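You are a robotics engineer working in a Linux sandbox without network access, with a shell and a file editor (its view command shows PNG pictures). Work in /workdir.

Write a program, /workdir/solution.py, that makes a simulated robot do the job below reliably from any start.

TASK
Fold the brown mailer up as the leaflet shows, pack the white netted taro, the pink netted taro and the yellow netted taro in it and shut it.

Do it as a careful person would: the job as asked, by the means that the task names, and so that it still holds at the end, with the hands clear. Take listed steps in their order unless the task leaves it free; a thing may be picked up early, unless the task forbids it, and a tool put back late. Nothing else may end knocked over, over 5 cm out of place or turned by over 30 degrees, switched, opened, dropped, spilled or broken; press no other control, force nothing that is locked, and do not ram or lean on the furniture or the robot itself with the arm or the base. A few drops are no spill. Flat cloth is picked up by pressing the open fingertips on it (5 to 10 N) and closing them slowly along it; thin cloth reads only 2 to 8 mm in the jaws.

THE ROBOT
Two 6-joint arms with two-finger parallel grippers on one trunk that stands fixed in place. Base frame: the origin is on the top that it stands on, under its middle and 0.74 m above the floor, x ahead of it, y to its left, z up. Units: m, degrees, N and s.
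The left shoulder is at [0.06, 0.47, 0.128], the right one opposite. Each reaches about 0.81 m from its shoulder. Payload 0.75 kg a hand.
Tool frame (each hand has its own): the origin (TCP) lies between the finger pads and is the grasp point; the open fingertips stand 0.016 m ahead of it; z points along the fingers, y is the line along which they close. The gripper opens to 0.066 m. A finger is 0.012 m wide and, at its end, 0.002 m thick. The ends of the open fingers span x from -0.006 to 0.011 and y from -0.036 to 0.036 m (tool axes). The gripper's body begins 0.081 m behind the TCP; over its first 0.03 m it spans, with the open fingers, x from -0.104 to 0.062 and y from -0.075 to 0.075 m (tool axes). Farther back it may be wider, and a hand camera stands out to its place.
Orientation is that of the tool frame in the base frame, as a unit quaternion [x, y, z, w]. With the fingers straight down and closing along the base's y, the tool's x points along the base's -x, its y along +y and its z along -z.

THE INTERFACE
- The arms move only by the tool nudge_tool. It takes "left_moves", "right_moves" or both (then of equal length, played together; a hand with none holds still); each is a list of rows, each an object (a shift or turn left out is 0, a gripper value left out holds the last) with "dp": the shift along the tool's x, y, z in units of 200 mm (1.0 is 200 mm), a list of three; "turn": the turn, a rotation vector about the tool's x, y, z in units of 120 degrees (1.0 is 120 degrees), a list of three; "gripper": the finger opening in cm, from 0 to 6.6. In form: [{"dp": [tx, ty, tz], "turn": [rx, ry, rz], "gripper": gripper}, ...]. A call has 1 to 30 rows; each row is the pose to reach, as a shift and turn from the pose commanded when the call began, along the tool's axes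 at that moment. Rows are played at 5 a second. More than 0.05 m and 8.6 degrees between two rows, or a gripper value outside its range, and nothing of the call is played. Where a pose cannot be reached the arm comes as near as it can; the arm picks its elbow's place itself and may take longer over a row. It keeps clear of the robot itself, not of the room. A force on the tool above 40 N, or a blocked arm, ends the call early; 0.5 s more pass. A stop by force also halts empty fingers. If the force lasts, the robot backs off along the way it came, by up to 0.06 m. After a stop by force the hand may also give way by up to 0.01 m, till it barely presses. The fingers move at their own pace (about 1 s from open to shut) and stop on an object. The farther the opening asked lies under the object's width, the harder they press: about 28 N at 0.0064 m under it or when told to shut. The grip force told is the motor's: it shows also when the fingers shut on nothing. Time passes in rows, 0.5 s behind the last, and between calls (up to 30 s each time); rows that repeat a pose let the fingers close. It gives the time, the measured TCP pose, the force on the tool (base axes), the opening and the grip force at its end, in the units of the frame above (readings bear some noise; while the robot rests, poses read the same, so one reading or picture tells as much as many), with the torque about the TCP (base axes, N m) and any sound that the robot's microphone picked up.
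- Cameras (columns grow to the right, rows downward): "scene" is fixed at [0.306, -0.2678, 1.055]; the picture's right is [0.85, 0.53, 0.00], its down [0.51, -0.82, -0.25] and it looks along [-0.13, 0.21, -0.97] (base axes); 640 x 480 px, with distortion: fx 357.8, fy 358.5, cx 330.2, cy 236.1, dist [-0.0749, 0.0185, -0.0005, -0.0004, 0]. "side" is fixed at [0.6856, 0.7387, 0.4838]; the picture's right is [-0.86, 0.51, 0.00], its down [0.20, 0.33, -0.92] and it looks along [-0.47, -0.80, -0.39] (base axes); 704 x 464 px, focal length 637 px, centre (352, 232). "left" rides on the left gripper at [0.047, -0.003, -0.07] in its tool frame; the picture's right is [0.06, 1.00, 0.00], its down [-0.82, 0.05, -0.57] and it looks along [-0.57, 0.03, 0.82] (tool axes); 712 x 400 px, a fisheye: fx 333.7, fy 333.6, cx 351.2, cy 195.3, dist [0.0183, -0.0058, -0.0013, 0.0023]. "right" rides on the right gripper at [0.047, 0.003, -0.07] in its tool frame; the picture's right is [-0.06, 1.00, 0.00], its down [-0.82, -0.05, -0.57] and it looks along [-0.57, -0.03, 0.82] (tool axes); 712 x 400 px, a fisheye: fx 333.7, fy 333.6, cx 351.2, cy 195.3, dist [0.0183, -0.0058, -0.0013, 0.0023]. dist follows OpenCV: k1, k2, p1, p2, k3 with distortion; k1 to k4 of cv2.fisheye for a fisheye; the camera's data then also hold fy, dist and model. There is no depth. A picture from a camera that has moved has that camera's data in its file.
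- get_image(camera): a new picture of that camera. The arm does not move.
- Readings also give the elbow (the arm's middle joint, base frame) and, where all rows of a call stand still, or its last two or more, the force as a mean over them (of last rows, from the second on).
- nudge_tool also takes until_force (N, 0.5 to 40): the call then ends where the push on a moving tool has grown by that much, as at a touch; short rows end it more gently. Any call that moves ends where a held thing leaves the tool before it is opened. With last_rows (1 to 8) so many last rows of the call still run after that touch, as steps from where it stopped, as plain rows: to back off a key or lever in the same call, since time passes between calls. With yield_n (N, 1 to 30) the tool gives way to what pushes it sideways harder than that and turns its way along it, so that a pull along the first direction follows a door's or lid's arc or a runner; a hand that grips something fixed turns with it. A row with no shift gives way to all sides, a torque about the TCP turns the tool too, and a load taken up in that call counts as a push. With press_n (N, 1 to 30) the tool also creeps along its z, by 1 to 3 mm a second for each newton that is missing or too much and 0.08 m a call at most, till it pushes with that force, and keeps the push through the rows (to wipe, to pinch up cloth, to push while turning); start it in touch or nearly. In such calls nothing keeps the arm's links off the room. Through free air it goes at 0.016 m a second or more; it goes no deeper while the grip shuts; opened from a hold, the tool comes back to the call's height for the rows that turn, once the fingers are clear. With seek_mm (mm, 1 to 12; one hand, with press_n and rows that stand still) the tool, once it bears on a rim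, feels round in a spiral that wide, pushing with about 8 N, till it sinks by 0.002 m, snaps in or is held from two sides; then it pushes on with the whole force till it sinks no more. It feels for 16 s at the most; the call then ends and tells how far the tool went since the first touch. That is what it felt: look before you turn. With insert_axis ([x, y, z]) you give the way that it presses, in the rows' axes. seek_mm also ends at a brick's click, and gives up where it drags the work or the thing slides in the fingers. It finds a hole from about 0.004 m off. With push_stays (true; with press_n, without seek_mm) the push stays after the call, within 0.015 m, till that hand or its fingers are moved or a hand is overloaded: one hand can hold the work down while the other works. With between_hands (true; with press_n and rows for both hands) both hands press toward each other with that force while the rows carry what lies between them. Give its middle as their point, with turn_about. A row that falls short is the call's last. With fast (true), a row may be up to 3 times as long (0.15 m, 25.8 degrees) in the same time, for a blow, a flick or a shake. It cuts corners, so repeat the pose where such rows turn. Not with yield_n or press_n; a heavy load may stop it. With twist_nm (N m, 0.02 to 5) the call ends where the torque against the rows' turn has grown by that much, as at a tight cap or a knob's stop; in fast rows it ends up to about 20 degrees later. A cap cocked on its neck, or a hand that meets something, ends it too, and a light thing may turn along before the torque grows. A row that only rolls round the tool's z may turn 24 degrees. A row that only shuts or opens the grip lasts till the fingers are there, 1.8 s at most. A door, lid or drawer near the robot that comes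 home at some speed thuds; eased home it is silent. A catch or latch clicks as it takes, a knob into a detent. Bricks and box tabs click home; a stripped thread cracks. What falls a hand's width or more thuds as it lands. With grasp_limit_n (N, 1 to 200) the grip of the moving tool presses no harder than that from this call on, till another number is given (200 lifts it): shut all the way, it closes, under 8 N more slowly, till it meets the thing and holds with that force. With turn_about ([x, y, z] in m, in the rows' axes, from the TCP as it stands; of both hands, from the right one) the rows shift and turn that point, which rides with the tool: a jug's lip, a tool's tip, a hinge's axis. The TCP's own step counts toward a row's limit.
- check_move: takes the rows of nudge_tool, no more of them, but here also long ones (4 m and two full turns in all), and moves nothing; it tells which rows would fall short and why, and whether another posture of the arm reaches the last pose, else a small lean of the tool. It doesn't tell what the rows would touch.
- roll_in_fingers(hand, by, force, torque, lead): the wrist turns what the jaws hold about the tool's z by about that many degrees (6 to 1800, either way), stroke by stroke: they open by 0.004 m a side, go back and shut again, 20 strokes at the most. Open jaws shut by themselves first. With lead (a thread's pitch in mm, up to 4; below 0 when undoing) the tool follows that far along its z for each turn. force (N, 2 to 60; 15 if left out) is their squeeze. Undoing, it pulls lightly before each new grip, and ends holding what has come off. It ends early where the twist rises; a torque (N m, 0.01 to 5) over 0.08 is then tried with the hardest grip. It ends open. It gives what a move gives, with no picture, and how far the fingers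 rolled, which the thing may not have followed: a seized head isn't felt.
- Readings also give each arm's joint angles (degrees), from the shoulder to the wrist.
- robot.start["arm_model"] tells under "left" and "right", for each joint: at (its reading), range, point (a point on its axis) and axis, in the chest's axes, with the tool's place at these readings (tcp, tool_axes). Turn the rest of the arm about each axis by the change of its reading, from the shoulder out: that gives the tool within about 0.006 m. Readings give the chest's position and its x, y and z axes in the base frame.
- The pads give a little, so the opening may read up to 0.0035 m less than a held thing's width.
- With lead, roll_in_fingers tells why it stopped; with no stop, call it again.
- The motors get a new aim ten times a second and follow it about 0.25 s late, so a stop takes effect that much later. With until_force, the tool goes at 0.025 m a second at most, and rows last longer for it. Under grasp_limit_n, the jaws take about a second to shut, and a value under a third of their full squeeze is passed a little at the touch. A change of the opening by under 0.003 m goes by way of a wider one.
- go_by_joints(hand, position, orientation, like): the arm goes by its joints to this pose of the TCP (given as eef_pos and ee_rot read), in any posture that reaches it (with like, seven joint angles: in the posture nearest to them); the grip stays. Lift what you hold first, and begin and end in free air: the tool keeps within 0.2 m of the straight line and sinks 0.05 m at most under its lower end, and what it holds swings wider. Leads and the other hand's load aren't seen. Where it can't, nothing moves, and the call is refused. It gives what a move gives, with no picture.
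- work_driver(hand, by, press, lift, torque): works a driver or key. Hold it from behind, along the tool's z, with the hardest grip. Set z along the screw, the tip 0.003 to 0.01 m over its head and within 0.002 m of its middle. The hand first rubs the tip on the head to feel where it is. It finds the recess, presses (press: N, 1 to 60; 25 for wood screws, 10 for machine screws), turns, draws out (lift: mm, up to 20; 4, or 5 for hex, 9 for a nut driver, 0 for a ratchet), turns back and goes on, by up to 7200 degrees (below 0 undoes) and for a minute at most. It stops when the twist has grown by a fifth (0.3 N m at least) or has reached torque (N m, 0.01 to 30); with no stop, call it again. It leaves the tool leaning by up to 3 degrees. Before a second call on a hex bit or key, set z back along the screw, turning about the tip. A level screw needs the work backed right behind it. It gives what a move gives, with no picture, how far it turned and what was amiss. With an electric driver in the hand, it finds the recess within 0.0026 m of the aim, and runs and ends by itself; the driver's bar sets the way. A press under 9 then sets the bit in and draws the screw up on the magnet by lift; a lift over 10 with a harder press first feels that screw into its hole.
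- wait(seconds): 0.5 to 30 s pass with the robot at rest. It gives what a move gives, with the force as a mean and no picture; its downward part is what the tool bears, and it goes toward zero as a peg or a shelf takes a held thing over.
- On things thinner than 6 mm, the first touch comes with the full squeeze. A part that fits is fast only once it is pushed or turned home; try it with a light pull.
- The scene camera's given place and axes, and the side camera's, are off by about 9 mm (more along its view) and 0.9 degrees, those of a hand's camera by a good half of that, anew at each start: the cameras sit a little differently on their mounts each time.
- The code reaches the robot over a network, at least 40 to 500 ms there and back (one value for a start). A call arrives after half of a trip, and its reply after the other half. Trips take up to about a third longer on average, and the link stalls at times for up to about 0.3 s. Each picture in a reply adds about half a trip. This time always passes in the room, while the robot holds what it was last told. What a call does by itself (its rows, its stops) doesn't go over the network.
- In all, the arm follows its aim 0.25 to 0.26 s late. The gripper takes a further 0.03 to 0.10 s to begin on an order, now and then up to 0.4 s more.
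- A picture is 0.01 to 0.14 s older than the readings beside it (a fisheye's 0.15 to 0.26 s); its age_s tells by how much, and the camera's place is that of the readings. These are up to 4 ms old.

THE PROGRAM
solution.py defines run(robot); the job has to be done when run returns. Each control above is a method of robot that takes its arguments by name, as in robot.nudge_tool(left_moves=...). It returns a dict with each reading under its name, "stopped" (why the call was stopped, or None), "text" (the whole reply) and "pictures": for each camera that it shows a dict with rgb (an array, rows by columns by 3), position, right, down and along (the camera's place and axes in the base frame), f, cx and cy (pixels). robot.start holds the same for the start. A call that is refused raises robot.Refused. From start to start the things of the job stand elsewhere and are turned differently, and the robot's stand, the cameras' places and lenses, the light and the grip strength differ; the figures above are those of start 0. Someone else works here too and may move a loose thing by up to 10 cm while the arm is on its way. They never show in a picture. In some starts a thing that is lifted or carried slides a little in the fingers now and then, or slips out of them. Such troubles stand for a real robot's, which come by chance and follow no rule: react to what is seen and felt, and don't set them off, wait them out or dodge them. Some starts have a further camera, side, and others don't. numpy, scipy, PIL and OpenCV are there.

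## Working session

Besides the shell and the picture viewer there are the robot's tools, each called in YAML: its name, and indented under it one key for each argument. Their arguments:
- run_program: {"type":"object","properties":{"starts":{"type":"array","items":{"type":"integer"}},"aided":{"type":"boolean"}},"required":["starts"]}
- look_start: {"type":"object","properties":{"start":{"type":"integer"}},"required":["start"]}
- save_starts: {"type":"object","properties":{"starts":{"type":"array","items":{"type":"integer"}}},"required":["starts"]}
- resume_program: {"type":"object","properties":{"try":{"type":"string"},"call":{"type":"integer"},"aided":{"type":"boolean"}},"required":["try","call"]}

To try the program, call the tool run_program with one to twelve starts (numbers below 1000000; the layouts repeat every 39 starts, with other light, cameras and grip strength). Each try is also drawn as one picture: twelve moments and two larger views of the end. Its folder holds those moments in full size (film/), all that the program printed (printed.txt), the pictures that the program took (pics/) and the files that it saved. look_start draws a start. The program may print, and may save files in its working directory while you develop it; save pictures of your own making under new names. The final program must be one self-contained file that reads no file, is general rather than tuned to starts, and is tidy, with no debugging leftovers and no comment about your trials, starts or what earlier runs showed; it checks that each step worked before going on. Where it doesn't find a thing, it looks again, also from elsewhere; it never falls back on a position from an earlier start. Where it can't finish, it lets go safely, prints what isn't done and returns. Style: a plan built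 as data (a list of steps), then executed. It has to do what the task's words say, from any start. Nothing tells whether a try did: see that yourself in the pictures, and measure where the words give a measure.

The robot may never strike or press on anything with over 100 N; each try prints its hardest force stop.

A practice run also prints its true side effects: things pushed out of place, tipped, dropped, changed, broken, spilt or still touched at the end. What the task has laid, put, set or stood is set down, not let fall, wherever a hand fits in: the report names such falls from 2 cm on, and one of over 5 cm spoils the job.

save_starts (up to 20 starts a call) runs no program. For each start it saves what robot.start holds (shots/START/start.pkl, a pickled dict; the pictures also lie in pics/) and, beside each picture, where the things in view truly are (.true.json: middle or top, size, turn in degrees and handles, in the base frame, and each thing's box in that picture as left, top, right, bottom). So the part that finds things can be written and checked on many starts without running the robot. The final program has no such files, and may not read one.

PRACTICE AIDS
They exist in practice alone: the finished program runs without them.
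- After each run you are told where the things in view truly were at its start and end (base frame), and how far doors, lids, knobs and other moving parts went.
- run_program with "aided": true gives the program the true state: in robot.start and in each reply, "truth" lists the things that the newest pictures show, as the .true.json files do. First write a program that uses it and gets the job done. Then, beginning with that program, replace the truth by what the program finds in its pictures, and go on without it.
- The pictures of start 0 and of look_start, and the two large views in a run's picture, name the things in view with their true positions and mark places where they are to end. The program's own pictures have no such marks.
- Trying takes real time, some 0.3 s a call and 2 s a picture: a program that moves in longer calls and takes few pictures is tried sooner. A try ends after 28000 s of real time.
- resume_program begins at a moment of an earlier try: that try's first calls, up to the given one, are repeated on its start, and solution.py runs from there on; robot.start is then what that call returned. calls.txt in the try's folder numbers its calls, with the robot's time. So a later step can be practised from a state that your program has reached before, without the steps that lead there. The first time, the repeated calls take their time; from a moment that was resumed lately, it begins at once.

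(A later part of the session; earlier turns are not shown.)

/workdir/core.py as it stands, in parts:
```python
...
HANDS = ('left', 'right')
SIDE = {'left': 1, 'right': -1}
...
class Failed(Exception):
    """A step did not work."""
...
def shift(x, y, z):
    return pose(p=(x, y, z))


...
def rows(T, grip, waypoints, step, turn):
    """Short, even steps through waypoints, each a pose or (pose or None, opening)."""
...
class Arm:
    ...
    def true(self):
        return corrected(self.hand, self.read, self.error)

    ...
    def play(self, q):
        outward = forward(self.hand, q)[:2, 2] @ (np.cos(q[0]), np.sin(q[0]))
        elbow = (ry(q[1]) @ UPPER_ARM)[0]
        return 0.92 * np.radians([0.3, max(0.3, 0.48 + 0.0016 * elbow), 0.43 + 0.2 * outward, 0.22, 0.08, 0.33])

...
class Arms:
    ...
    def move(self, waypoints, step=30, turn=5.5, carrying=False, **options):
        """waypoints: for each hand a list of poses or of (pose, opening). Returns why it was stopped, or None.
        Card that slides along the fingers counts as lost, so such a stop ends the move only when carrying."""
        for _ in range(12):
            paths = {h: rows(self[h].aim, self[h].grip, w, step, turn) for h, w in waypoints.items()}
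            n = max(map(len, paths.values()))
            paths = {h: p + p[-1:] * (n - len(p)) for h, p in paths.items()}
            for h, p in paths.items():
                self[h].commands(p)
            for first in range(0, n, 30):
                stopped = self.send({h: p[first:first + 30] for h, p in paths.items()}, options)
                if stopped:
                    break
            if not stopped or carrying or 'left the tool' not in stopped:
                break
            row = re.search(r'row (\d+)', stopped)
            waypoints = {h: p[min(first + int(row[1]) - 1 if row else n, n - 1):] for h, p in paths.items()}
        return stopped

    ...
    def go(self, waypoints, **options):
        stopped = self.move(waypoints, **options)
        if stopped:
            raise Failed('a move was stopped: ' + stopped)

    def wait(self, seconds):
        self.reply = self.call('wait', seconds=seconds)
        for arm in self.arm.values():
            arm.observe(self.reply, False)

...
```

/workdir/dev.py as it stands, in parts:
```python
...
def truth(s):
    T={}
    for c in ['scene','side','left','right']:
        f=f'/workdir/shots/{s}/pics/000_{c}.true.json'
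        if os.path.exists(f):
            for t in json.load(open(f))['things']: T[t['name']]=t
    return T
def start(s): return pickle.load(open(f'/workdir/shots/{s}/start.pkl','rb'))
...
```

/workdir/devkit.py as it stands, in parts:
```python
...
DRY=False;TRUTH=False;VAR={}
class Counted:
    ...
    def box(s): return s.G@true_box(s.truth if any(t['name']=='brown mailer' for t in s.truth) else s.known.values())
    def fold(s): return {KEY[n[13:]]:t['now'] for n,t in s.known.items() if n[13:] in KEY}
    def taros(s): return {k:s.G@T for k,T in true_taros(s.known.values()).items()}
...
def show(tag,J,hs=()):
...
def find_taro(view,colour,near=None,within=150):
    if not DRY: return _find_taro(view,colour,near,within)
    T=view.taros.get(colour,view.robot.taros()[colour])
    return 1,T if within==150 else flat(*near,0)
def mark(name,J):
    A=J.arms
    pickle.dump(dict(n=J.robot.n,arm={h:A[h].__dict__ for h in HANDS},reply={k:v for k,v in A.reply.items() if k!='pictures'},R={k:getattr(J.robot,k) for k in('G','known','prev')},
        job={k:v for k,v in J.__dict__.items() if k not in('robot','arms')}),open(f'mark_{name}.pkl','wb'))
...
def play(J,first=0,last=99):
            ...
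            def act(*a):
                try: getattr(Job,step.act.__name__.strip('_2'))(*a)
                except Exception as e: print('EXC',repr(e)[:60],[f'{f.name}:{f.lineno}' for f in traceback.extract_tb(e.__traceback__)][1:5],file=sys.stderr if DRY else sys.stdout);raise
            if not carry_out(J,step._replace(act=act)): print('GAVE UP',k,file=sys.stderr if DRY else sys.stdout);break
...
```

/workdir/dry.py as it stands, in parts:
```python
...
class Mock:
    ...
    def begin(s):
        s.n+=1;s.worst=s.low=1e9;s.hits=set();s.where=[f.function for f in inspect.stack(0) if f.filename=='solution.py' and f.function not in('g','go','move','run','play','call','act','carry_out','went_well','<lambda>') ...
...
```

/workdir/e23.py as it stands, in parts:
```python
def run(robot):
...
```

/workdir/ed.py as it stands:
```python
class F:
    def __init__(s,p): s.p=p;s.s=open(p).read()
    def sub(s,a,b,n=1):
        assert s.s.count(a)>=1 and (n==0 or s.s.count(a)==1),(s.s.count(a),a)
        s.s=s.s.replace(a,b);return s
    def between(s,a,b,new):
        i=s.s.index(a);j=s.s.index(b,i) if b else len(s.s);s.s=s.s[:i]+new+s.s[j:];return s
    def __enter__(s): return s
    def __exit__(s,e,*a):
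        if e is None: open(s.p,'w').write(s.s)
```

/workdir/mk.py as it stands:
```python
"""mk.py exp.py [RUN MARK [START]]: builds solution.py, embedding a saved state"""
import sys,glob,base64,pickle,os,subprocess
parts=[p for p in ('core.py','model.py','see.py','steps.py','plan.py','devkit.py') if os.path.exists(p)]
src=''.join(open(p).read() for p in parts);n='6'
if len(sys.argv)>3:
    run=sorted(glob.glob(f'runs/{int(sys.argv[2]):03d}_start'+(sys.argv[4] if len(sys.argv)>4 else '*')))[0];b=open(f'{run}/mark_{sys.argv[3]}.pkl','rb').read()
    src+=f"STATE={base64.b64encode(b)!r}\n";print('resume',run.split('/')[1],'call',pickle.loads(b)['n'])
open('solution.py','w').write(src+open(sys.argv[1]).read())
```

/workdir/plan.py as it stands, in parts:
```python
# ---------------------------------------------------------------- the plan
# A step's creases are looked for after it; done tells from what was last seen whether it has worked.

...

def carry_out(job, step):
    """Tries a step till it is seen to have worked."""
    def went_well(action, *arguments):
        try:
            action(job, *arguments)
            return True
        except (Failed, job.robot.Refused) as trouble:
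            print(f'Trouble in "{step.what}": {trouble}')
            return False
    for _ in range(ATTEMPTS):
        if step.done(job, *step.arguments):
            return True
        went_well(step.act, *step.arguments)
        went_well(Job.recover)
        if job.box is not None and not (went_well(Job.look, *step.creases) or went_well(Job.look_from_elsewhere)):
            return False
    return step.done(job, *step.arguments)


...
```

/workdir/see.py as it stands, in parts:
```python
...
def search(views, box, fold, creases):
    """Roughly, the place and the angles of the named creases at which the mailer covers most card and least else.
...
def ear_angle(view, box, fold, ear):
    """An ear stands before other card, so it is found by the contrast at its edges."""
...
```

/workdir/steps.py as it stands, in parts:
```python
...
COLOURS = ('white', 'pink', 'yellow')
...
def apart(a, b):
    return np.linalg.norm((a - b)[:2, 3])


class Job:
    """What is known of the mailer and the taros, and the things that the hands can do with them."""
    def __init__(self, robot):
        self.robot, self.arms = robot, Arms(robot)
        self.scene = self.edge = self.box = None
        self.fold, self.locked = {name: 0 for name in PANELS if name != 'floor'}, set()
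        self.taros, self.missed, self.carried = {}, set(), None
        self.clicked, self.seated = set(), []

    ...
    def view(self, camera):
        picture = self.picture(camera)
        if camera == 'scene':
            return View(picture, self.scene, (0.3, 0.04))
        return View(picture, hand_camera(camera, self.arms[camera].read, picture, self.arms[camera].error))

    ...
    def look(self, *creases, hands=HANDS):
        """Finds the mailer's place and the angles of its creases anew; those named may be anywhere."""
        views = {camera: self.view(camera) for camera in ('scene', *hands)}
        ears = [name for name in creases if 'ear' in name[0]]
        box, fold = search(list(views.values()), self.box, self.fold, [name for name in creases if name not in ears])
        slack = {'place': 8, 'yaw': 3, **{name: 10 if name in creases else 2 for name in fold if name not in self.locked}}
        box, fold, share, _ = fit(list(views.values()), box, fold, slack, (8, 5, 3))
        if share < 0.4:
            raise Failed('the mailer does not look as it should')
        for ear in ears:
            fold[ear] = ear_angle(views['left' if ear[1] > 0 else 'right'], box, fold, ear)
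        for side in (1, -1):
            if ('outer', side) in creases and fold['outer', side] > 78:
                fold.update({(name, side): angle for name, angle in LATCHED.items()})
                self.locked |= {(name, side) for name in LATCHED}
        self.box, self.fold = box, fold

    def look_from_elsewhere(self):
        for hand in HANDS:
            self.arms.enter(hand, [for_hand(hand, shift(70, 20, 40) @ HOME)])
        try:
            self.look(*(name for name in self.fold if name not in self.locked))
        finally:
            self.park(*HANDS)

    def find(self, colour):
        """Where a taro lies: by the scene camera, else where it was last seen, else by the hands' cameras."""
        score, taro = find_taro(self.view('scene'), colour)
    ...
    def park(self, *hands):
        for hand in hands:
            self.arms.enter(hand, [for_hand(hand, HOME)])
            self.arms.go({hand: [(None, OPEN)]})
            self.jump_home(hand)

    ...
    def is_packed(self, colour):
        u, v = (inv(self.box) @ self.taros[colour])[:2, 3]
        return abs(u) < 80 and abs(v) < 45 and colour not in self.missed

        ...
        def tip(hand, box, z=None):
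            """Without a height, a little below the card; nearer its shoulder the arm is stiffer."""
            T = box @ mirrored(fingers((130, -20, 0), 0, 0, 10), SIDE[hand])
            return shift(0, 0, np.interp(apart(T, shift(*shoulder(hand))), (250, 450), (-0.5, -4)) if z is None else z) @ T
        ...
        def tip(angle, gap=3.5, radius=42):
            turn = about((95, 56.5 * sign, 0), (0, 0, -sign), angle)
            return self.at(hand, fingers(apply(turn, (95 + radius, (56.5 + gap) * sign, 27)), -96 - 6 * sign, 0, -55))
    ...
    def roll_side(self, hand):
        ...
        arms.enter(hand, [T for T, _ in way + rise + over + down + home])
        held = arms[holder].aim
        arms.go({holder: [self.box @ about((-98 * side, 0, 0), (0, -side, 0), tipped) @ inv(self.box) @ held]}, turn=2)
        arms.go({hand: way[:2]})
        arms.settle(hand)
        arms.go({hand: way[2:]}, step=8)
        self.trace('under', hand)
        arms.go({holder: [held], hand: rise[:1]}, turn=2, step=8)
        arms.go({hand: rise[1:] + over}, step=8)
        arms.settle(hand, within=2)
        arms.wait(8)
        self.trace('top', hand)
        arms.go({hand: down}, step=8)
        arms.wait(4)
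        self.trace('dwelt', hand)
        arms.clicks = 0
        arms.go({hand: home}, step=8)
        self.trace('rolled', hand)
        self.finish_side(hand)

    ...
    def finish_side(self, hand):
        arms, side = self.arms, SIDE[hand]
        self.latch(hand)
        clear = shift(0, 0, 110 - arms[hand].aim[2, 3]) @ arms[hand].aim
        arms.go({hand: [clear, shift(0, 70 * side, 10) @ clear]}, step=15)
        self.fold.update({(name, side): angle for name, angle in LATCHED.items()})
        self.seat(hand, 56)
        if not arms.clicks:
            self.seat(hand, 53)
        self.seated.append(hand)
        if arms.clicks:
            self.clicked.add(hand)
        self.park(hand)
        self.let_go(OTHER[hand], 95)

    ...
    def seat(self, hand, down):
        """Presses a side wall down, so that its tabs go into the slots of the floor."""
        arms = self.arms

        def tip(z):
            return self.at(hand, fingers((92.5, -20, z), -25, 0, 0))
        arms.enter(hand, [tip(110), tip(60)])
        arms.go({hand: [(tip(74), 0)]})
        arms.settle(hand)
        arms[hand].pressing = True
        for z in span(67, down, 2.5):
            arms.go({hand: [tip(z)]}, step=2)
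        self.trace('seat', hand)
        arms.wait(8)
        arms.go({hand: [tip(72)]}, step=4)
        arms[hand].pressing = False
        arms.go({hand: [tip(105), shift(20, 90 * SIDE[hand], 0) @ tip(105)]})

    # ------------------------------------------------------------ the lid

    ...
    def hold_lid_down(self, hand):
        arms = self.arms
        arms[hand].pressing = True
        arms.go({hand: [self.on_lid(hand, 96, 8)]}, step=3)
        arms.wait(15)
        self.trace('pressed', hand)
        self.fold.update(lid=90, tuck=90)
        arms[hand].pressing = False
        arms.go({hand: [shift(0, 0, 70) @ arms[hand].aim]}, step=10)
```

```bash
cd /workdir && python - <<'E'
from ed import F
with F('core.py') as f:
    f.sub("""        for _ in range(12):
            paths = {h: rows(""","""        idle = {h: [self[h].aim] for h in HANDS if h not in waypoints}
        for _ in range(12):
            paths = {h: rows(""")
    f.sub("""            waypoints = {h: p[min(first + int(row[1]) - 1 if row else n, n - 1):] for h, p in paths.items()}
""","""            waypoints = {h: p[min(first + int(row[1]) - 1 if row else n, n - 1):] for h, p in paths.items()} | idle
""")
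with F('steps.py') as f:
    f.sub("self.clicked, self.seated = set(), []","self.clicked, self.seated, self.lid_pressed = set(), [], False")
    f.sub("""        for ear in ears:
            fold[ear] = ear_angle(views['left' if ear[1] > 0 else 'right'], box, fold, ear)
""","""        for ear in ears:
            if fold['outer', ear[1]] < 15:
                fold[ear] = ear_angle(views['left' if ear[1] > 0 else 'right'], box, fold, ear)
""")
    f.sub("""        self.box, self.fold = box, fold

""","""        self.box, self.fold = box, fold
        self.notice_taros(views['scene'])

    def notice_taros(self, view):
        \"\"\"Takes note of waiting taros that are plainly seen to lie elsewhere by now.\"\"\"
        for colour, taro in self.taros.items():
            if not self.carried and not self.is_packed(colour):
                score, seen = find_taro(view, colour, taro[:2, 3], 130)
                if score > 0.8 and apart(seen, taro) > 25:
                    self.taros[colour] = seen

""")
    f.sub("""        arms.go({hand: rise[1:] + over}, step=8)
""","""        arms.go({hand: rise[1:8]}, step=8)
        if tipped:
            expected = self.fold | {('outer', side): 45, ('top', side): 10, ('inner', side): 10}
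            _, seen = search([self.view('scene'), self.view(hand)], self.box, expected, [('outer', side)])
            self.trace(f'risen {seen["outer", side]}', hand)
            if seen['outer', side] < 20:
                raise Failed('the finger did not get under the side flap')
        arms.go({hand: rise[8:] + over}, step=8)
""")
    f.between("        self.seat(hand, 56)\n","        self.seated.append","""        for down in (56, 55, 53):
            self.park(hand)
            self.look(hands=[hand])
            if self.seat(hand, down) and arms.clicks:
                break
""")
    f.sub('''so that its tabs go into the slots of the floor."""''','''so that its tabs go into the slots of the floor. Tells whether the finger bore on it."""''')
    f.sub("""        arms.wait(8)
        arms.go({hand: [tip(72)]}, step=4)
""","""        arms.wait(8)
        bore = arms[hand].true()[2, 3] > arms[hand].aim[2, 3] + 5
        arms.go({hand: [tip(72)]}, step=4)
""")
    f.sub("""shift(20, 90 * SIDE[hand], 0) @ tip(105)]})
""","""shift(20, 90 * SIDE[hand], 0) @ tip(105)]})
        return bore
""")
    f.sub("""        self.fold.update(lid=90, tuck=90)
        arms[hand].pressing = False
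""","""        self.fold.update(lid=90, tuck=90)
        self.lid_pressed, arms[hand].pressing = True, False
""")
with F('plan.py') as f:
    f.between("# A step's creases","def carry_out",'''# A step is an action with its arguments. Its creases are looked for after it, done tells from what was last seen
# whether it has worked, and its needs are earlier steps that must still hold before each attempt.

Step = namedtuple('Step', 'what act arguments creases done needs', defaults=[()])
ATTEMPTS = 4


def folding(what, act, arguments, crease, least, *others, needs=()):
    return Step(what, act, arguments, (crease, *others), lambda job, *_: job.fold[crease] >= least, needs)


CLEAR = [Step(f'move the {c} taro out of the way', Job.put_aside, (c,), (), Job.is_clear) for c in COLOURS]
EARS = {(ear, hand): folding(f'fold in the {hand} {ear}', Job.fold_ear, (hand, ear), (ear, SIDE[hand]), 68, needs=CLEAR)
        for ear in ('back ear', 'front ear') for hand in HANDS}


def side_wall(hand):
    outer, *others = ((name, SIDE[hand]) for name in ('outer', 'top', 'inner', 'back ear', 'front ear'))
    return [folding(f'roll over the {hand} side wall', Job.roll_side, (hand,), outer, 78, *others,
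                    needs=[*CLEAR, EARS['back ear', hand], EARS['front ear', hand]]),
            Step(f'lock the {hand} side wall', Job.lock_side, (hand,), (outer,), Job.is_locked)]


PLAN = [
    Step('find the flat mailer', Job.survey, (), (), lambda job: job.box is not None),
    *[Step(f'find the {c} taro', Job.find, (c,), (), lambda job, c: c in job.taros) for c in COLOURS],
    *CLEAR,
    Step("slide the mailer to the table's edge", Job.drag, (), (), Job.overhangs, CLEAR),
    folding('fold up the front wall', Job.raise_front, (), 'front', 50, needs=CLEAR),
    folding('make the front wall stay upright', Job.set_front, (), 'front', 84, needs=CLEAR),
    folding('fold up the back wall', Job.raise_back, (), 'back', 45, ('back ear', 1), needs=CLEAR),
    folding('make the back wall stay upright', Job.set_back, (), 'back', 80, needs=CLEAR),
    *EARS.values(),
    *side_wall('right'),
    *side_wall('left'),
    *[Step(f'pack the {c} taro', Job.pack, (c, *spot), (), lambda job, c, *_: job.is_packed(c))
      for c, spot in zip(COLOURS, ((-45, -6), (0, 19), (45, -6)))],
    *[folding(f'fold in the {hand} wing of the lid', Job.fold_wing, (hand,), ('wing', SIDE[hand]), 68) for hand in HANDS[::-1]],
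    folding('bend the tuck flap', Job.bend_tuck, (), 'tuck', 36),
    folding('tuck the lid in', Job.shut, (), 'lid', 70, 'tuck', ('wing', 1), ('wing', -1)),
    Step('press the lid shut', Job.press_lid, (), ('lid',), lambda job: job.lid_pressed and job.fold['lid'] >= 82),
]


''')
    f.sub("""        went_well(step.act, *step.arguments)
""","""        if not all(carry_out(job, need) for need in step.needs):
            return False
        went_well(step.act, *step.arguments)
""")
with F('devkit.py') as f:
    f.sub("file=sys.stderr if DRY else sys.stdout);raise","file=sys.stderr if DRY else sys.stdout);DRY or show('exc',J,HANDS);raise")
    f.sub("def mark(name,J):","_search=search\ndef search(views,box,fold,creases): return (box,fold) if DRY else _search(views,box,fold,creases)\ndef mark(name,J):")
E
grep -n "raise_front" -A3 plan.py | head -5; python --version
```

```text
32:    folding('fold up the front wall', Job.raise_front, (), 'front', 50, needs=CLEAR),
33-    folding('make the front wall stay upright', Job.set_front, (), 'front', 84, needs=CLEAR),
34-    folding('fold up the back wall', Job.raise_back, (), 'back', 45, ('back ear', 1), needs=CLEAR),
35-    folding('make the back wall stay upright', Job.set_back, (), 'back', 80, needs=CLEAR),
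Python 3.13.15
```

```bash
cd /workdir && python - <<'E'
from dev import truth
c={n:truth(n)['brown mailer']['centre'][:2] for n in range(39)}
open('/workdir/e24.py','w').write(f'''def run(robot):
    c=[t['centre'] for t in robot.start['truth'] if t['name']=='brown mailer'][0];near=lambda x,y: abs(c[0]-x)+abs(c[1]-y)<.003
    tried=set()
    def once(k): return k not in tried and not tried.add(k)
    if near(*{c[23]}):
        drag=Job.drag
        def d(J):
            if once(0): J.box=shift(50,-60,0)@J.box
            drag(J)
        Job.drag=d
    if near(*{c[24]}):
        pick=Job.pick
        def p(J,hand,colour):
            if once((colour,J.fold['back']>45)): J.taros[colour]=shift(70,-55*SIDE[hand],0)@J.taros[colour]
            return pick(J,hand,colour)
        Job.pick=p
    if near(*{c[26]}):
        hold=Job.hold_lid
        def h(J,hand,to):
            hold(J,hand,to)
            if to==91 and once(hand): J.box=J.box@shift(-25*SIDE[hand],0,0)
        Job.hold_lid=h
    play(begin(robot))
''')
E
python mk.py e24.py && for n in 6 23 26; do OMP_NUM_THREADS=1 timeout 280 python dry.py $n 2>&1 | grep -v '^jump' | grep -v -E 'raise_front|set_front|shut>' | tail -12 | cut -c1-170; done
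```

```text
!! 191 roll_side>finish_side>seat>enter>send apart 34 low 192 {('right', 'tuck')}
!! 204 roll_side>finish_side>seat>enter>send apart 34 low 192 {('right', 'tuck')}
!! 217 roll_side>finish_side>seat>enter>send apart 34 low 192 {('right', 'tuck')}
!! 261 roll_side>finish_side>seat>enter>send apart 34 low 192 {('left', 'tuck')}
!! 274 roll_side>finish_side>seat>enter>send apart 34 low 192 {('left', 'tuck')}
!! 287 roll_side>finish_side>seat>enter>send apart 34 low 192 {('left', 'tuck')}
dry ok 437 calls 991 s
!! 221 roll_side>finish_side>seat>enter>send apart 34 low 192 {('right', 'tuck')}
!! 234 roll_side>finish_side>seat>enter>send apart 34 low 192 {('right', 'tuck')}
!! 247 roll_side>finish_side>seat>enter>send apart 34 low 192 {('right', 'tuck')}
!! 291 roll_side>finish_side>seat>enter>send apart 34 low 192 {('left', 'tuck')}
!! 304 roll_side>finish_side>seat>enter>send apart 34 low 192 {('left', 'tuck')}
!! 317 roll_side>finish_side>seat>enter>send apart 34 low 192 {('left', 'tuck')}
dry ok 467 calls 1043 s
EXC Failed('there is no room for the pink taro') ['put_aside:1070', 'move_aside:1061']
!! 243 roll_side>finish_side>seat>enter>send apart 44 low 192 {('right', 'tuck')}
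!! 256 roll_side>finish_side>seat>enter>send apart 44 low 192 {('right', 'tuck')}
!! 269 roll_side>finish_side>seat>enter>send apart 44 low 192 {('right', 'tuck')}
!! 324 roll_side>finish_side>seat>enter>send apart 44 low 192 {('left', 'tuck')}
!! 337 roll_side>finish_side>seat>enter>send apart 44 low 192 {('left', 'tuck')}
!! 350 roll_side>finish_side>seat>enter>send apart 44 low 192 {('left', 'tuck')}
dry ok 511 calls 1122 s
```

```bash
cd /workdir && ls && wc -l core.py model.py see.py steps.py plan.py devkit.py e24.py && cat e24.py
```

```text
cal1.py
cal41.pkl
core.py
core_v1.py
core_v4.py
des.py
dev.py
devkit.py
dry.py
e1.py
e10.py
e11.py
e12.py
e13.py
e14.py
e15.py
e16.py
e17.py
e18.py
e19.py
e2.py
e20.py
e21.py
e22.py
e23.py
e24.py
e3.py
e4.py
e5.py
e6.py
e7.py
e8.py
e9.py
ed.py
f.txt
fing.py
fing2.py
fit0.pkl
fit0.py
fr1.py
g1.py
geo0.py
jumps.py
jumps0.py
kin0.py
lg.py
lib0.py
lib1.py
lib2.py
mk.py
mo.py
mo2.py
model.py
mos.py
pics
plan.py
plan_v5.py
runs
see.py
see_v1.py
see_v2.py
shots
solution.py
start0
steps.py
steps_v1.py
steps_v2.py
steps_v3.py
steps_v4.py
steps_v5.py
t1.py
t10.py
t11.py
t12.py
t13.py
t14.py
t15.py
t16.py
t17.py
t18.py
t19.py
t2.py
t20.py
t21.py
t22.py
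t3.py
t30.py
t4.pkl
t4.py
t5.py
t6.py
t7.py
t8.py
t9.py
v
  376 core.py
   40 model.py
  281 see.py
  790 steps.py
   75 plan.py
  106 devkit.py
   23 e24.py
 1691 total
def run(robot):
    c=[t['centre'] for t in robot.start['truth'] if t['name']=='brown mailer'][0];near=lambda x,y: abs(c[0]-x)+abs(c[1]-y)<.003
    tried=set()
    def once(k): return k not in tried and not tried.add(k)
    if near(*[0.188, 0.042]):
        drag=Job.drag
        def d(J):
            if once(0): J.box=shift(50,-60,0)@J.box
            drag(J)
        Job.drag=d
    if near(*[0.186, -0.021]):
        pick=Job.pick
        def p(J,hand,colour):
            if once((colour,J.fold['back']>45)): J.taros[colour]=shift(70,-55*SIDE[hand],0)@J.taros[colour]
            return pick(J,hand,colour)
        Job.pick=p
    if near(*[0.153, -0.038]):
        hold=Job.hold_lid
        def h(J,hand,to):
            hold(J,hand,to)
            if to==91 and once(hand): J.box=J.box@shift(-25*SIDE[hand],0,0)
        Job.hold_lid=h
    play(begin(robot))
```

```bash
cd /workdir && cat core.py
```

```text
import re
from collections import namedtuple
from functools import partial

import cv2
import numpy as np
from scipy import ndimage, optimize
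from scipy.spatial.transform import Rotation

# ---------------------------------------------------------------- geometry (mm, 4x4 poses)

HANDS = ('left', 'right')
SIDE = {'left': 1, 'right': -1}
OTHER = {'left': 'right', 'right': 'left'}


class Failed(Exception):
    """A step did not work."""


def sind(a):
    return np.sin(np.radians(a))


def cosd(a):
    return np.cos(np.radians(a))


def rx(a):
    c, s = np.cos(a), np.sin(a)
    return np.array([[1, 0, 0], [0, c, -s], [0, s, c]])


def ry(a):
    c, s = np.cos(a), np.sin(a)
    return np.array([[c, 0, s], [0, 1, 0], [-s, 0, c]])


def rz(a):
    c, s = np.cos(a), np.sin(a)
    return np.array([[c, -s, 0], [s, c, 0], [0, 0, 1]])


def spin(v):
    return cv2.Rodrigues(np.asarray(v, float).reshape(3, 1))[0]


def rotvec(R):
    return Rotation.from_matrix(R).as_rotvec()


def pose(R=np.eye(3), p=(0, 0, 0)):
    T = np.eye(4)
    T[:3, :3], T[:3, 3] = R, p
    return T


def inv(T):
    return pose(T[:3, :3].T, -T[:3, :3].T @ T[:3, 3])


def apply(T, points):
    return np.asarray(points, float) @ T[:3, :3].T + T[:3, 3]


def about(point, axis, degrees):
    """The turn about a line."""
    R = spin(np.radians(degrees) * np.asarray(axis, float))
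    return pose(R, point - R @ np.asarray(point, float))


def shift(x, y, z):
    return pose(p=(x, y, z))


def flat(x, y, yaw):
    return pose(rz(np.radians(yaw)), (x, y, 0))


def twisted(v, point):
    """A small motion: a shift v[:3] in mm and a turn v[3:] in degrees about a point."""
    R = spin(np.radians(v[3:]))
    return pose(R, point + v[:3] - R @ point)


def span(a, b, step=5):
    """Even steps after a, up to b."""
    return np.linspace(a, b, max(1, int(np.ceil(abs(b - a) / step))) + 1)[1:]


def yaw_of(T):
    return np.degrees(np.arctan2(T[1, 0], T[0, 0]))


def wrap(degrees, period=360):
    return (degrees + period / 2) % period - period / 2


# ---------------------------------------------------------------- the arms

UPPER_ARM, FOREARM, HAND = np.array([59.55, 0, 300]), 300., 199.7
TOOL = np.array([[0, 0, 1], [0, 1, 0], [-1, 0, 0.]])
LIMITS = np.radians([[-175, 175], [-104, 70], [-88, 88], [-175, 175], [-105, 126], [-175, 175]])
OPEN = 66.


def shoulder(hand):
    return np.array([60, 470 * SIDE[hand], 128.])


def forward(hand, q):
    R = rz(q[0]) @ ry(q[1])
    elbow = shoulder(hand) + R @ UPPER_ARM
    R = R @ ry(q[2])
    wrist = elbow + R[:, 0] * FOREARM
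    R = R @ rx(q[3]) @ ry(q[4]) @ rx(q[5]) @ TOOL
    return pose(R, wrist + R[:, 2] * HAND)


def corrected(hand, q, error):
    """The true tool pose; error holds the offsets of the joints (6), of the arm's base (6) and of its camera (6)."""
    return twisted(error[6:12], shoulder(hand)) @ forward(hand, q + np.radians(error[:6]))


def inverse(hand, T, near=None):
    """The joint angles for a tool pose, or None where it is out of reach."""
    w = T[:3, 3] - T[:3, 2] * HAND - shoulder(hand)
    d, upper = np.linalg.norm(w), np.linalg.norm(UPPER_ARM)
    if not 60 < d < upper + FOREARM - 1:
        return None
    waist, rise = np.arctan2(w[1], w[0]), np.arctan2(w[2], np.hypot(w[0], w[1]))
    b = np.arctan2(UPPER_ARM[2], UPPER_ARM[0]) - rise - np.arccos((upper**2 + d*d - FOREARM**2) / (2*upper*d))
    c = -rise + np.arccos((FOREARM**2 + d*d - upper**2) / (2*FOREARM*d))
    M = (rz(waist) @ ry(c)).T @ T[:3, :3] @ TOOL.T
    pitch, roll, twist = np.arccos(np.clip(M[0, 0], -1, 1)), np.arctan2(M[1, 0], -M[2, 0]), np.arctan2(M[0, 1], M[0, 2])
    ways = [np.array([waist, b, c - b, roll, pitch, twist]),
            np.array([waist, b, c - b, roll + np.pi, -pitch, twist + np.pi])]
    if near is None:
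        return ways[0]
    for q in ways:
        q[3::2] += 2*np.pi * np.round((near[3::2] - q[3::2]) / (2*np.pi))
    return min(ways, key=lambda q: np.abs(q - near).sum())


def joints(hand, reply):
    """The motors' angles in a reply, refined by the more finely read tool position."""
    q = np.radians(np.array(reply[hand + '_joint angles'], float)[[0, 1, 3, 4, 5, 6]])
    q[2] -= np.pi / 2
    if hand == 'left':
        q[[0, 3, 5]] *= -1
    p = forward(hand, q)[:3, 3]
    J = np.array([(forward(hand, q + 1e-5 * e)[:3, 3] - p) / 1e-5 for e in np.eye(6)]).T
    miss = np.array(reply[hand + '_eef_pos']) * 1e3 - p
    return q + J.T @ np.linalg.solve(J @ J.T + 3600 * np.eye(3), miss)


def rows(T, grip, waypoints, step, turn):
    """Short, even steps through waypoints, each a pose or (pose or None, opening)."""
    out = []
    for w in waypoints:
        W, goal = w if isinstance(w, tuple) else (w, grip)
        W = T if W is None else W
        rv, d = rotvec(T[:3, :3].T @ W[:3, :3]), W[:3, 3] - T[:3, 3]
        n = max(1, int(np.ceil(max(np.linalg.norm(d) / step, np.degrees(np.linalg.norm(rv)) / turn) - 1e-6)))
        out += [(pose(T[:3, :3] @ spin(rv * i / n), T[:3, 3] + d * i / n), grip + (goal - grip) * i / n)
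                for i in range(1, n + 1)]
        T, grip = W, goal
    return out


class Arm:
    """One arm: its calibration, its aim, and a model of the play that friction leaves in its joints."""

    def __init__(self, hand, reply):
        self.hand = hand
        self.error = np.zeros(18)
        self.sag = np.zeros(6)          # read angle minus commanded angle, without friction
        self.way = np.zeros(6)          # side of its play on which each joint lies, -1 to 1
        self.read = joints(hand, reply)
        self.grip = min(OPEN, reply[hand + '_opening'] * 1e3)
        self.pressing = False
        self.halt()

    def halt(self):
        """The command is now the measured pose."""
        self.sent = self.read.copy()
        self.aim = self.true()

    def true(self):
        return corrected(self.hand, self.read, self.error)

    def behind(self):
        return np.linalg.norm((self.true() - self.aim)[:3, 3])

    def solve(self, T, near=None):
        """The readings of the joints at a true pose, or None where it is out of reach."""
        base, offset = twisted(self.error[6:12], shoulder(self.hand)), np.radians(self.error[:6])
        q = inverse(self.hand, inv(base) @ T, None if near is None else near + offset)
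        return None if q is None else q - offset

    def play(self, q):
        outward = forward(self.hand, q)[:2, 2] @ (np.cos(q[0]), np.sin(q[0]))
        elbow = (ry(q[1]) @ UPPER_ARM)[0]
        return 0.92 * np.radians([0.3, max(0.3, 0.48 + 0.0016 * elbow), 0.43 + 0.2 * outward, 0.22, 0.08, 0.33])

    def commands(self, path):
        """For true poses, the joint commands that lead there and the sides of the play that they take up."""
        out, way, sent, goal = [], self.way.copy(), self.sent, self.sent
        at = self.solve(self.aim, self.read) if self.pressing else self.read.copy()
        for T, grip in path:
            q = self.solve(T, at)
            if q is None:
                raise Failed(f'the {self.hand} arm cannot reach {np.round(T[:3, 3])}')
            moves = np.abs(q - at) > np.radians(0.07)
            way = np.where(moves, np.sign(q - at), way)
            at = np.where(moves, q, at)
            goal = np.where(moves, q - self.sag + self.play(q) * way, goal)
            D = inv(forward(self.hand, sent)) @ forward(self.hand, goal)
            sent = sent + (goal - sent) / max(1, np.linalg.norm(D[:3, 3]) / 46, np.linalg.norm(rotvec(D[:3, :3])) / np.radians(8))
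            if (sent < LIMITS[:, 0]).any() or (sent > LIMITS[:, 1]).any():
                raise Failed(f'the {self.hand} arm meets a joint limit {np.round(np.degrees(sent))}')
            out.append((T, grip, sent, way))
        return out

    def table(self, plan):
        """The commands as rows for the robot."""
        back = inv(forward(self.hand, self.sent))
        steps = [(back @ forward(self.hand, sent), grip) for _, grip, sent, _ in plan]
        return [{'dp': (D[:3, 3] / 200).tolist(), 'turn': (np.degrees(rotvec(D[:3, :3])) / 120).tolist(),
                 'gripper': float(np.clip(grip / 10, 0, 6.6))} for D, grip in steps]

    def observe(self, reply, learn):
        before, self.read = self.read, joints(self.hand, reply)
        lag, play = self.read - self.sent, self.play(self.read)
        if learn and not self.pressing and np.abs(lag).max() < np.radians(4):
            moved = np.abs(self.read - before) > np.radians(0.1)
            self.sag = np.where(moved, lag + play * self.way, np.clip(self.sag, lag - play, lag + play))


class Arms:
    """Moves the hands along true poses."""

    def __init__(self, robot):
        self.robot, self.reply, self.clicks = robot, robot.start, 0
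        self.arm = {h: Arm(h, robot.start) for h in HANDS}

    def __getitem__(self, hand):
        return self.arm[hand]

    def call(self, control, **arguments):
        """Calls one of the robot's controls, and counts the clicks that are heard meanwhile."""
        reply = getattr(self.robot, control)(**arguments)
        self.clicks += sum(line.count('click') for line in reply['text'].splitlines() if line.startswith('heard'))
        return reply

    def force(self, hand):
        return np.array(self.reply[hand + '_ft_force'])

    def opening(self, hand):
        return self.reply[hand + '_opening'] * 1e3

    def move(self, waypoints, step=30, turn=5.5, carrying=False, **options):
        """waypoints: for each hand a list of poses or of (pose, opening). Returns why it was stopped, or None.
        Card that slides along the fingers counts as lost, so such a stop ends the move only when carrying."""
        idle = {h: [self[h].aim] for h in HANDS if h not in waypoints}
        for _ in range(12):
            paths = {h: rows(self[h].aim, self[h].grip, w, step, turn) for h, w in waypoints.items()}
            n = max(map(len, paths.values()))
            paths = {h: p + p[-1:] * (n - len(p)) for h, p in paths.items()}
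            for h, p in paths.items():
                self[h].commands(p)
            for first in range(0, n, 30):
                stopped = self.send({h: p[first:first + 30] for h, p in paths.items()}, options)
                if stopped:
                    break
            if not stopped or carrying or 'left the tool' not in stopped:
                break
            row = re.search(r'row (\d+)', stopped)
            waypoints = {h: p[min(first + int(row[1]) - 1 if row else n, n - 1):] for h, p in paths.items()} | idle
        return stopped

    def send(self, paths, options):
        plans = {h: self[h].commands(path) for h, path in paths.items()}
        self.reply = self.call('nudge_tool', **{h + '_moves': self[h].table(plan) for h, plan in plans.items()}, **options)
        stopped = self.reply['stopped'] or next((k for k in self.reply if 'out of reach' in k), None)
        for h, plan in plans.items():
            self[h].aim, self[h].grip, self[h].sent, self[h].way = plan[-1]
        for h in HANDS:
            self[h].observe(self.reply, h in plans and not stopped)
            if stopped:
                self[h].halt()
        if any(not self[h].pressing and self[h].behind() > 20 for h in plans):
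            return 'a hand is held back'
        return stopped

    def go(self, waypoints, **options):
        stopped = self.move(waypoints, **options)
        if stopped:
            raise Failed('a move was stopped: ' + stopped)

    def wait(self, seconds):
        self.reply = self.call('wait', seconds=seconds)
        for arm in self.arm.values():
            arm.observe(self.reply, False)

    def allows(self, hand, poses):
        """Whether the arm can go through these poses without meeting a limit or the robot itself."""
        arm = self[hand]
        try:
            plan = arm.commands(rows(arm.aim, arm.grip, poses, 36, 6.5))
            return 'short' not in self.robot.check_move(**{hand + '_moves': arm.table(plan[-30:])})['text']
        except (Failed, self.robot.Refused):
            return False

    def settle(self, *hands, within=0.8):
        for _ in range(3):
            off = [h for h in hands if self[h].behind() > within]
            if not off:
                return
            self.go({h: [self[h].aim] for h in off})

    def postures(self, hand, poses):
        """The postures at the first pose from which the arm can follow all the poses, as (margin, joints)."""
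        first, out = self[hand].solve(poses[0]), []
        if first is None:
            return out
        for start in (first, first * (1, 1, 1, 1, -1, 1) - np.pi * np.sign(first) * (0, 0, 0, 1, 0, 1)):
            q, margin = start, np.pi
            for T, _ in rows(poses[0], 0, poses, 20, 4):
                before, q = q, self[hand].solve(T, q)
                if q is None:
                    return out
                margin = min(margin, (q - LIMITS[:, 0]).min(), (LIMITS[:, 1] - q).min(), 0.6 - np.abs(q - before).max())
            out.append((np.degrees(margin), start))
        return out

    def enter(self, hand, poses):
        """Goes to the first of the poses, which lies in free air, in a posture that suits them all."""
        arm = self[hand]
        ways = self.postures(hand, [arm.aim] + poses)
        if any(margin > 6 and np.abs(q - arm.read).max() < 1 for margin, q in ways):
            return self.go({hand: poses[:1]}, step=32, turn=6)
        margin, q = max(self.postures(hand, poses), key=lambda way: way[0], default=(0, None))
        if margin < 3:
            raise Failed(f'the {hand} arm cannot follow the move from {np.round(poses[0][:3, 3])}')
        self.jump(hand, q)

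    def jump(self, hand, q):
        """Goes through free air by the joints; this also sets the command exactly."""
        arm, M, like = self[hand], forward(hand, q), q.copy()
        if hand == 'left':
            like[[0, 3, 5]] *= -1
        like = np.insert(np.degrees(like) + (0, 0, 90, 0, 0, 0), 2, 0)
        self.reply = self.call('go_by_joints', hand=hand, position=(M[:3, 3] / 1e3).tolist(), like=like.tolist(),
                               orientation=Rotation.from_matrix(M[:3, :3]).as_quat().tolist())
        arm.way, arm.sent, arm.aim = np.sign(q - arm.read), q, corrected(hand, q, arm.error)
        arm.observe(self.reply, not self.reply['stopped'])
        if self.reply['stopped']:
            arm.halt()


DOWN = np.array([[0, 1, 0], [1, 0, 0], [0, 0, -1.]])
MIRROR = np.diag([-1., 1, 1, 1])


def fingers(point, heading, tilt=0, swing=0, across=0, edge=2.7):
    """The tool pose with a fingertip at a point. The fingers close along the heading and point down, tilted toward
    the heading and swung toward the tool's x; across and edge place the point along the tool's y and x."""
    R = rz(np.radians(heading)) @ DOWN @ rx(-np.radians(tilt)) @ ry(np.radians(swing))
    return pose(R, np.asarray(point, float) - R @ (edge, across, 16))


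def mirrored(T, side):
    """A tool pose laid out for the mailer's right side, for either side."""
    return T if side > 0 else MIRROR @ T @ np.diag([1., -1, 1, 1])
```

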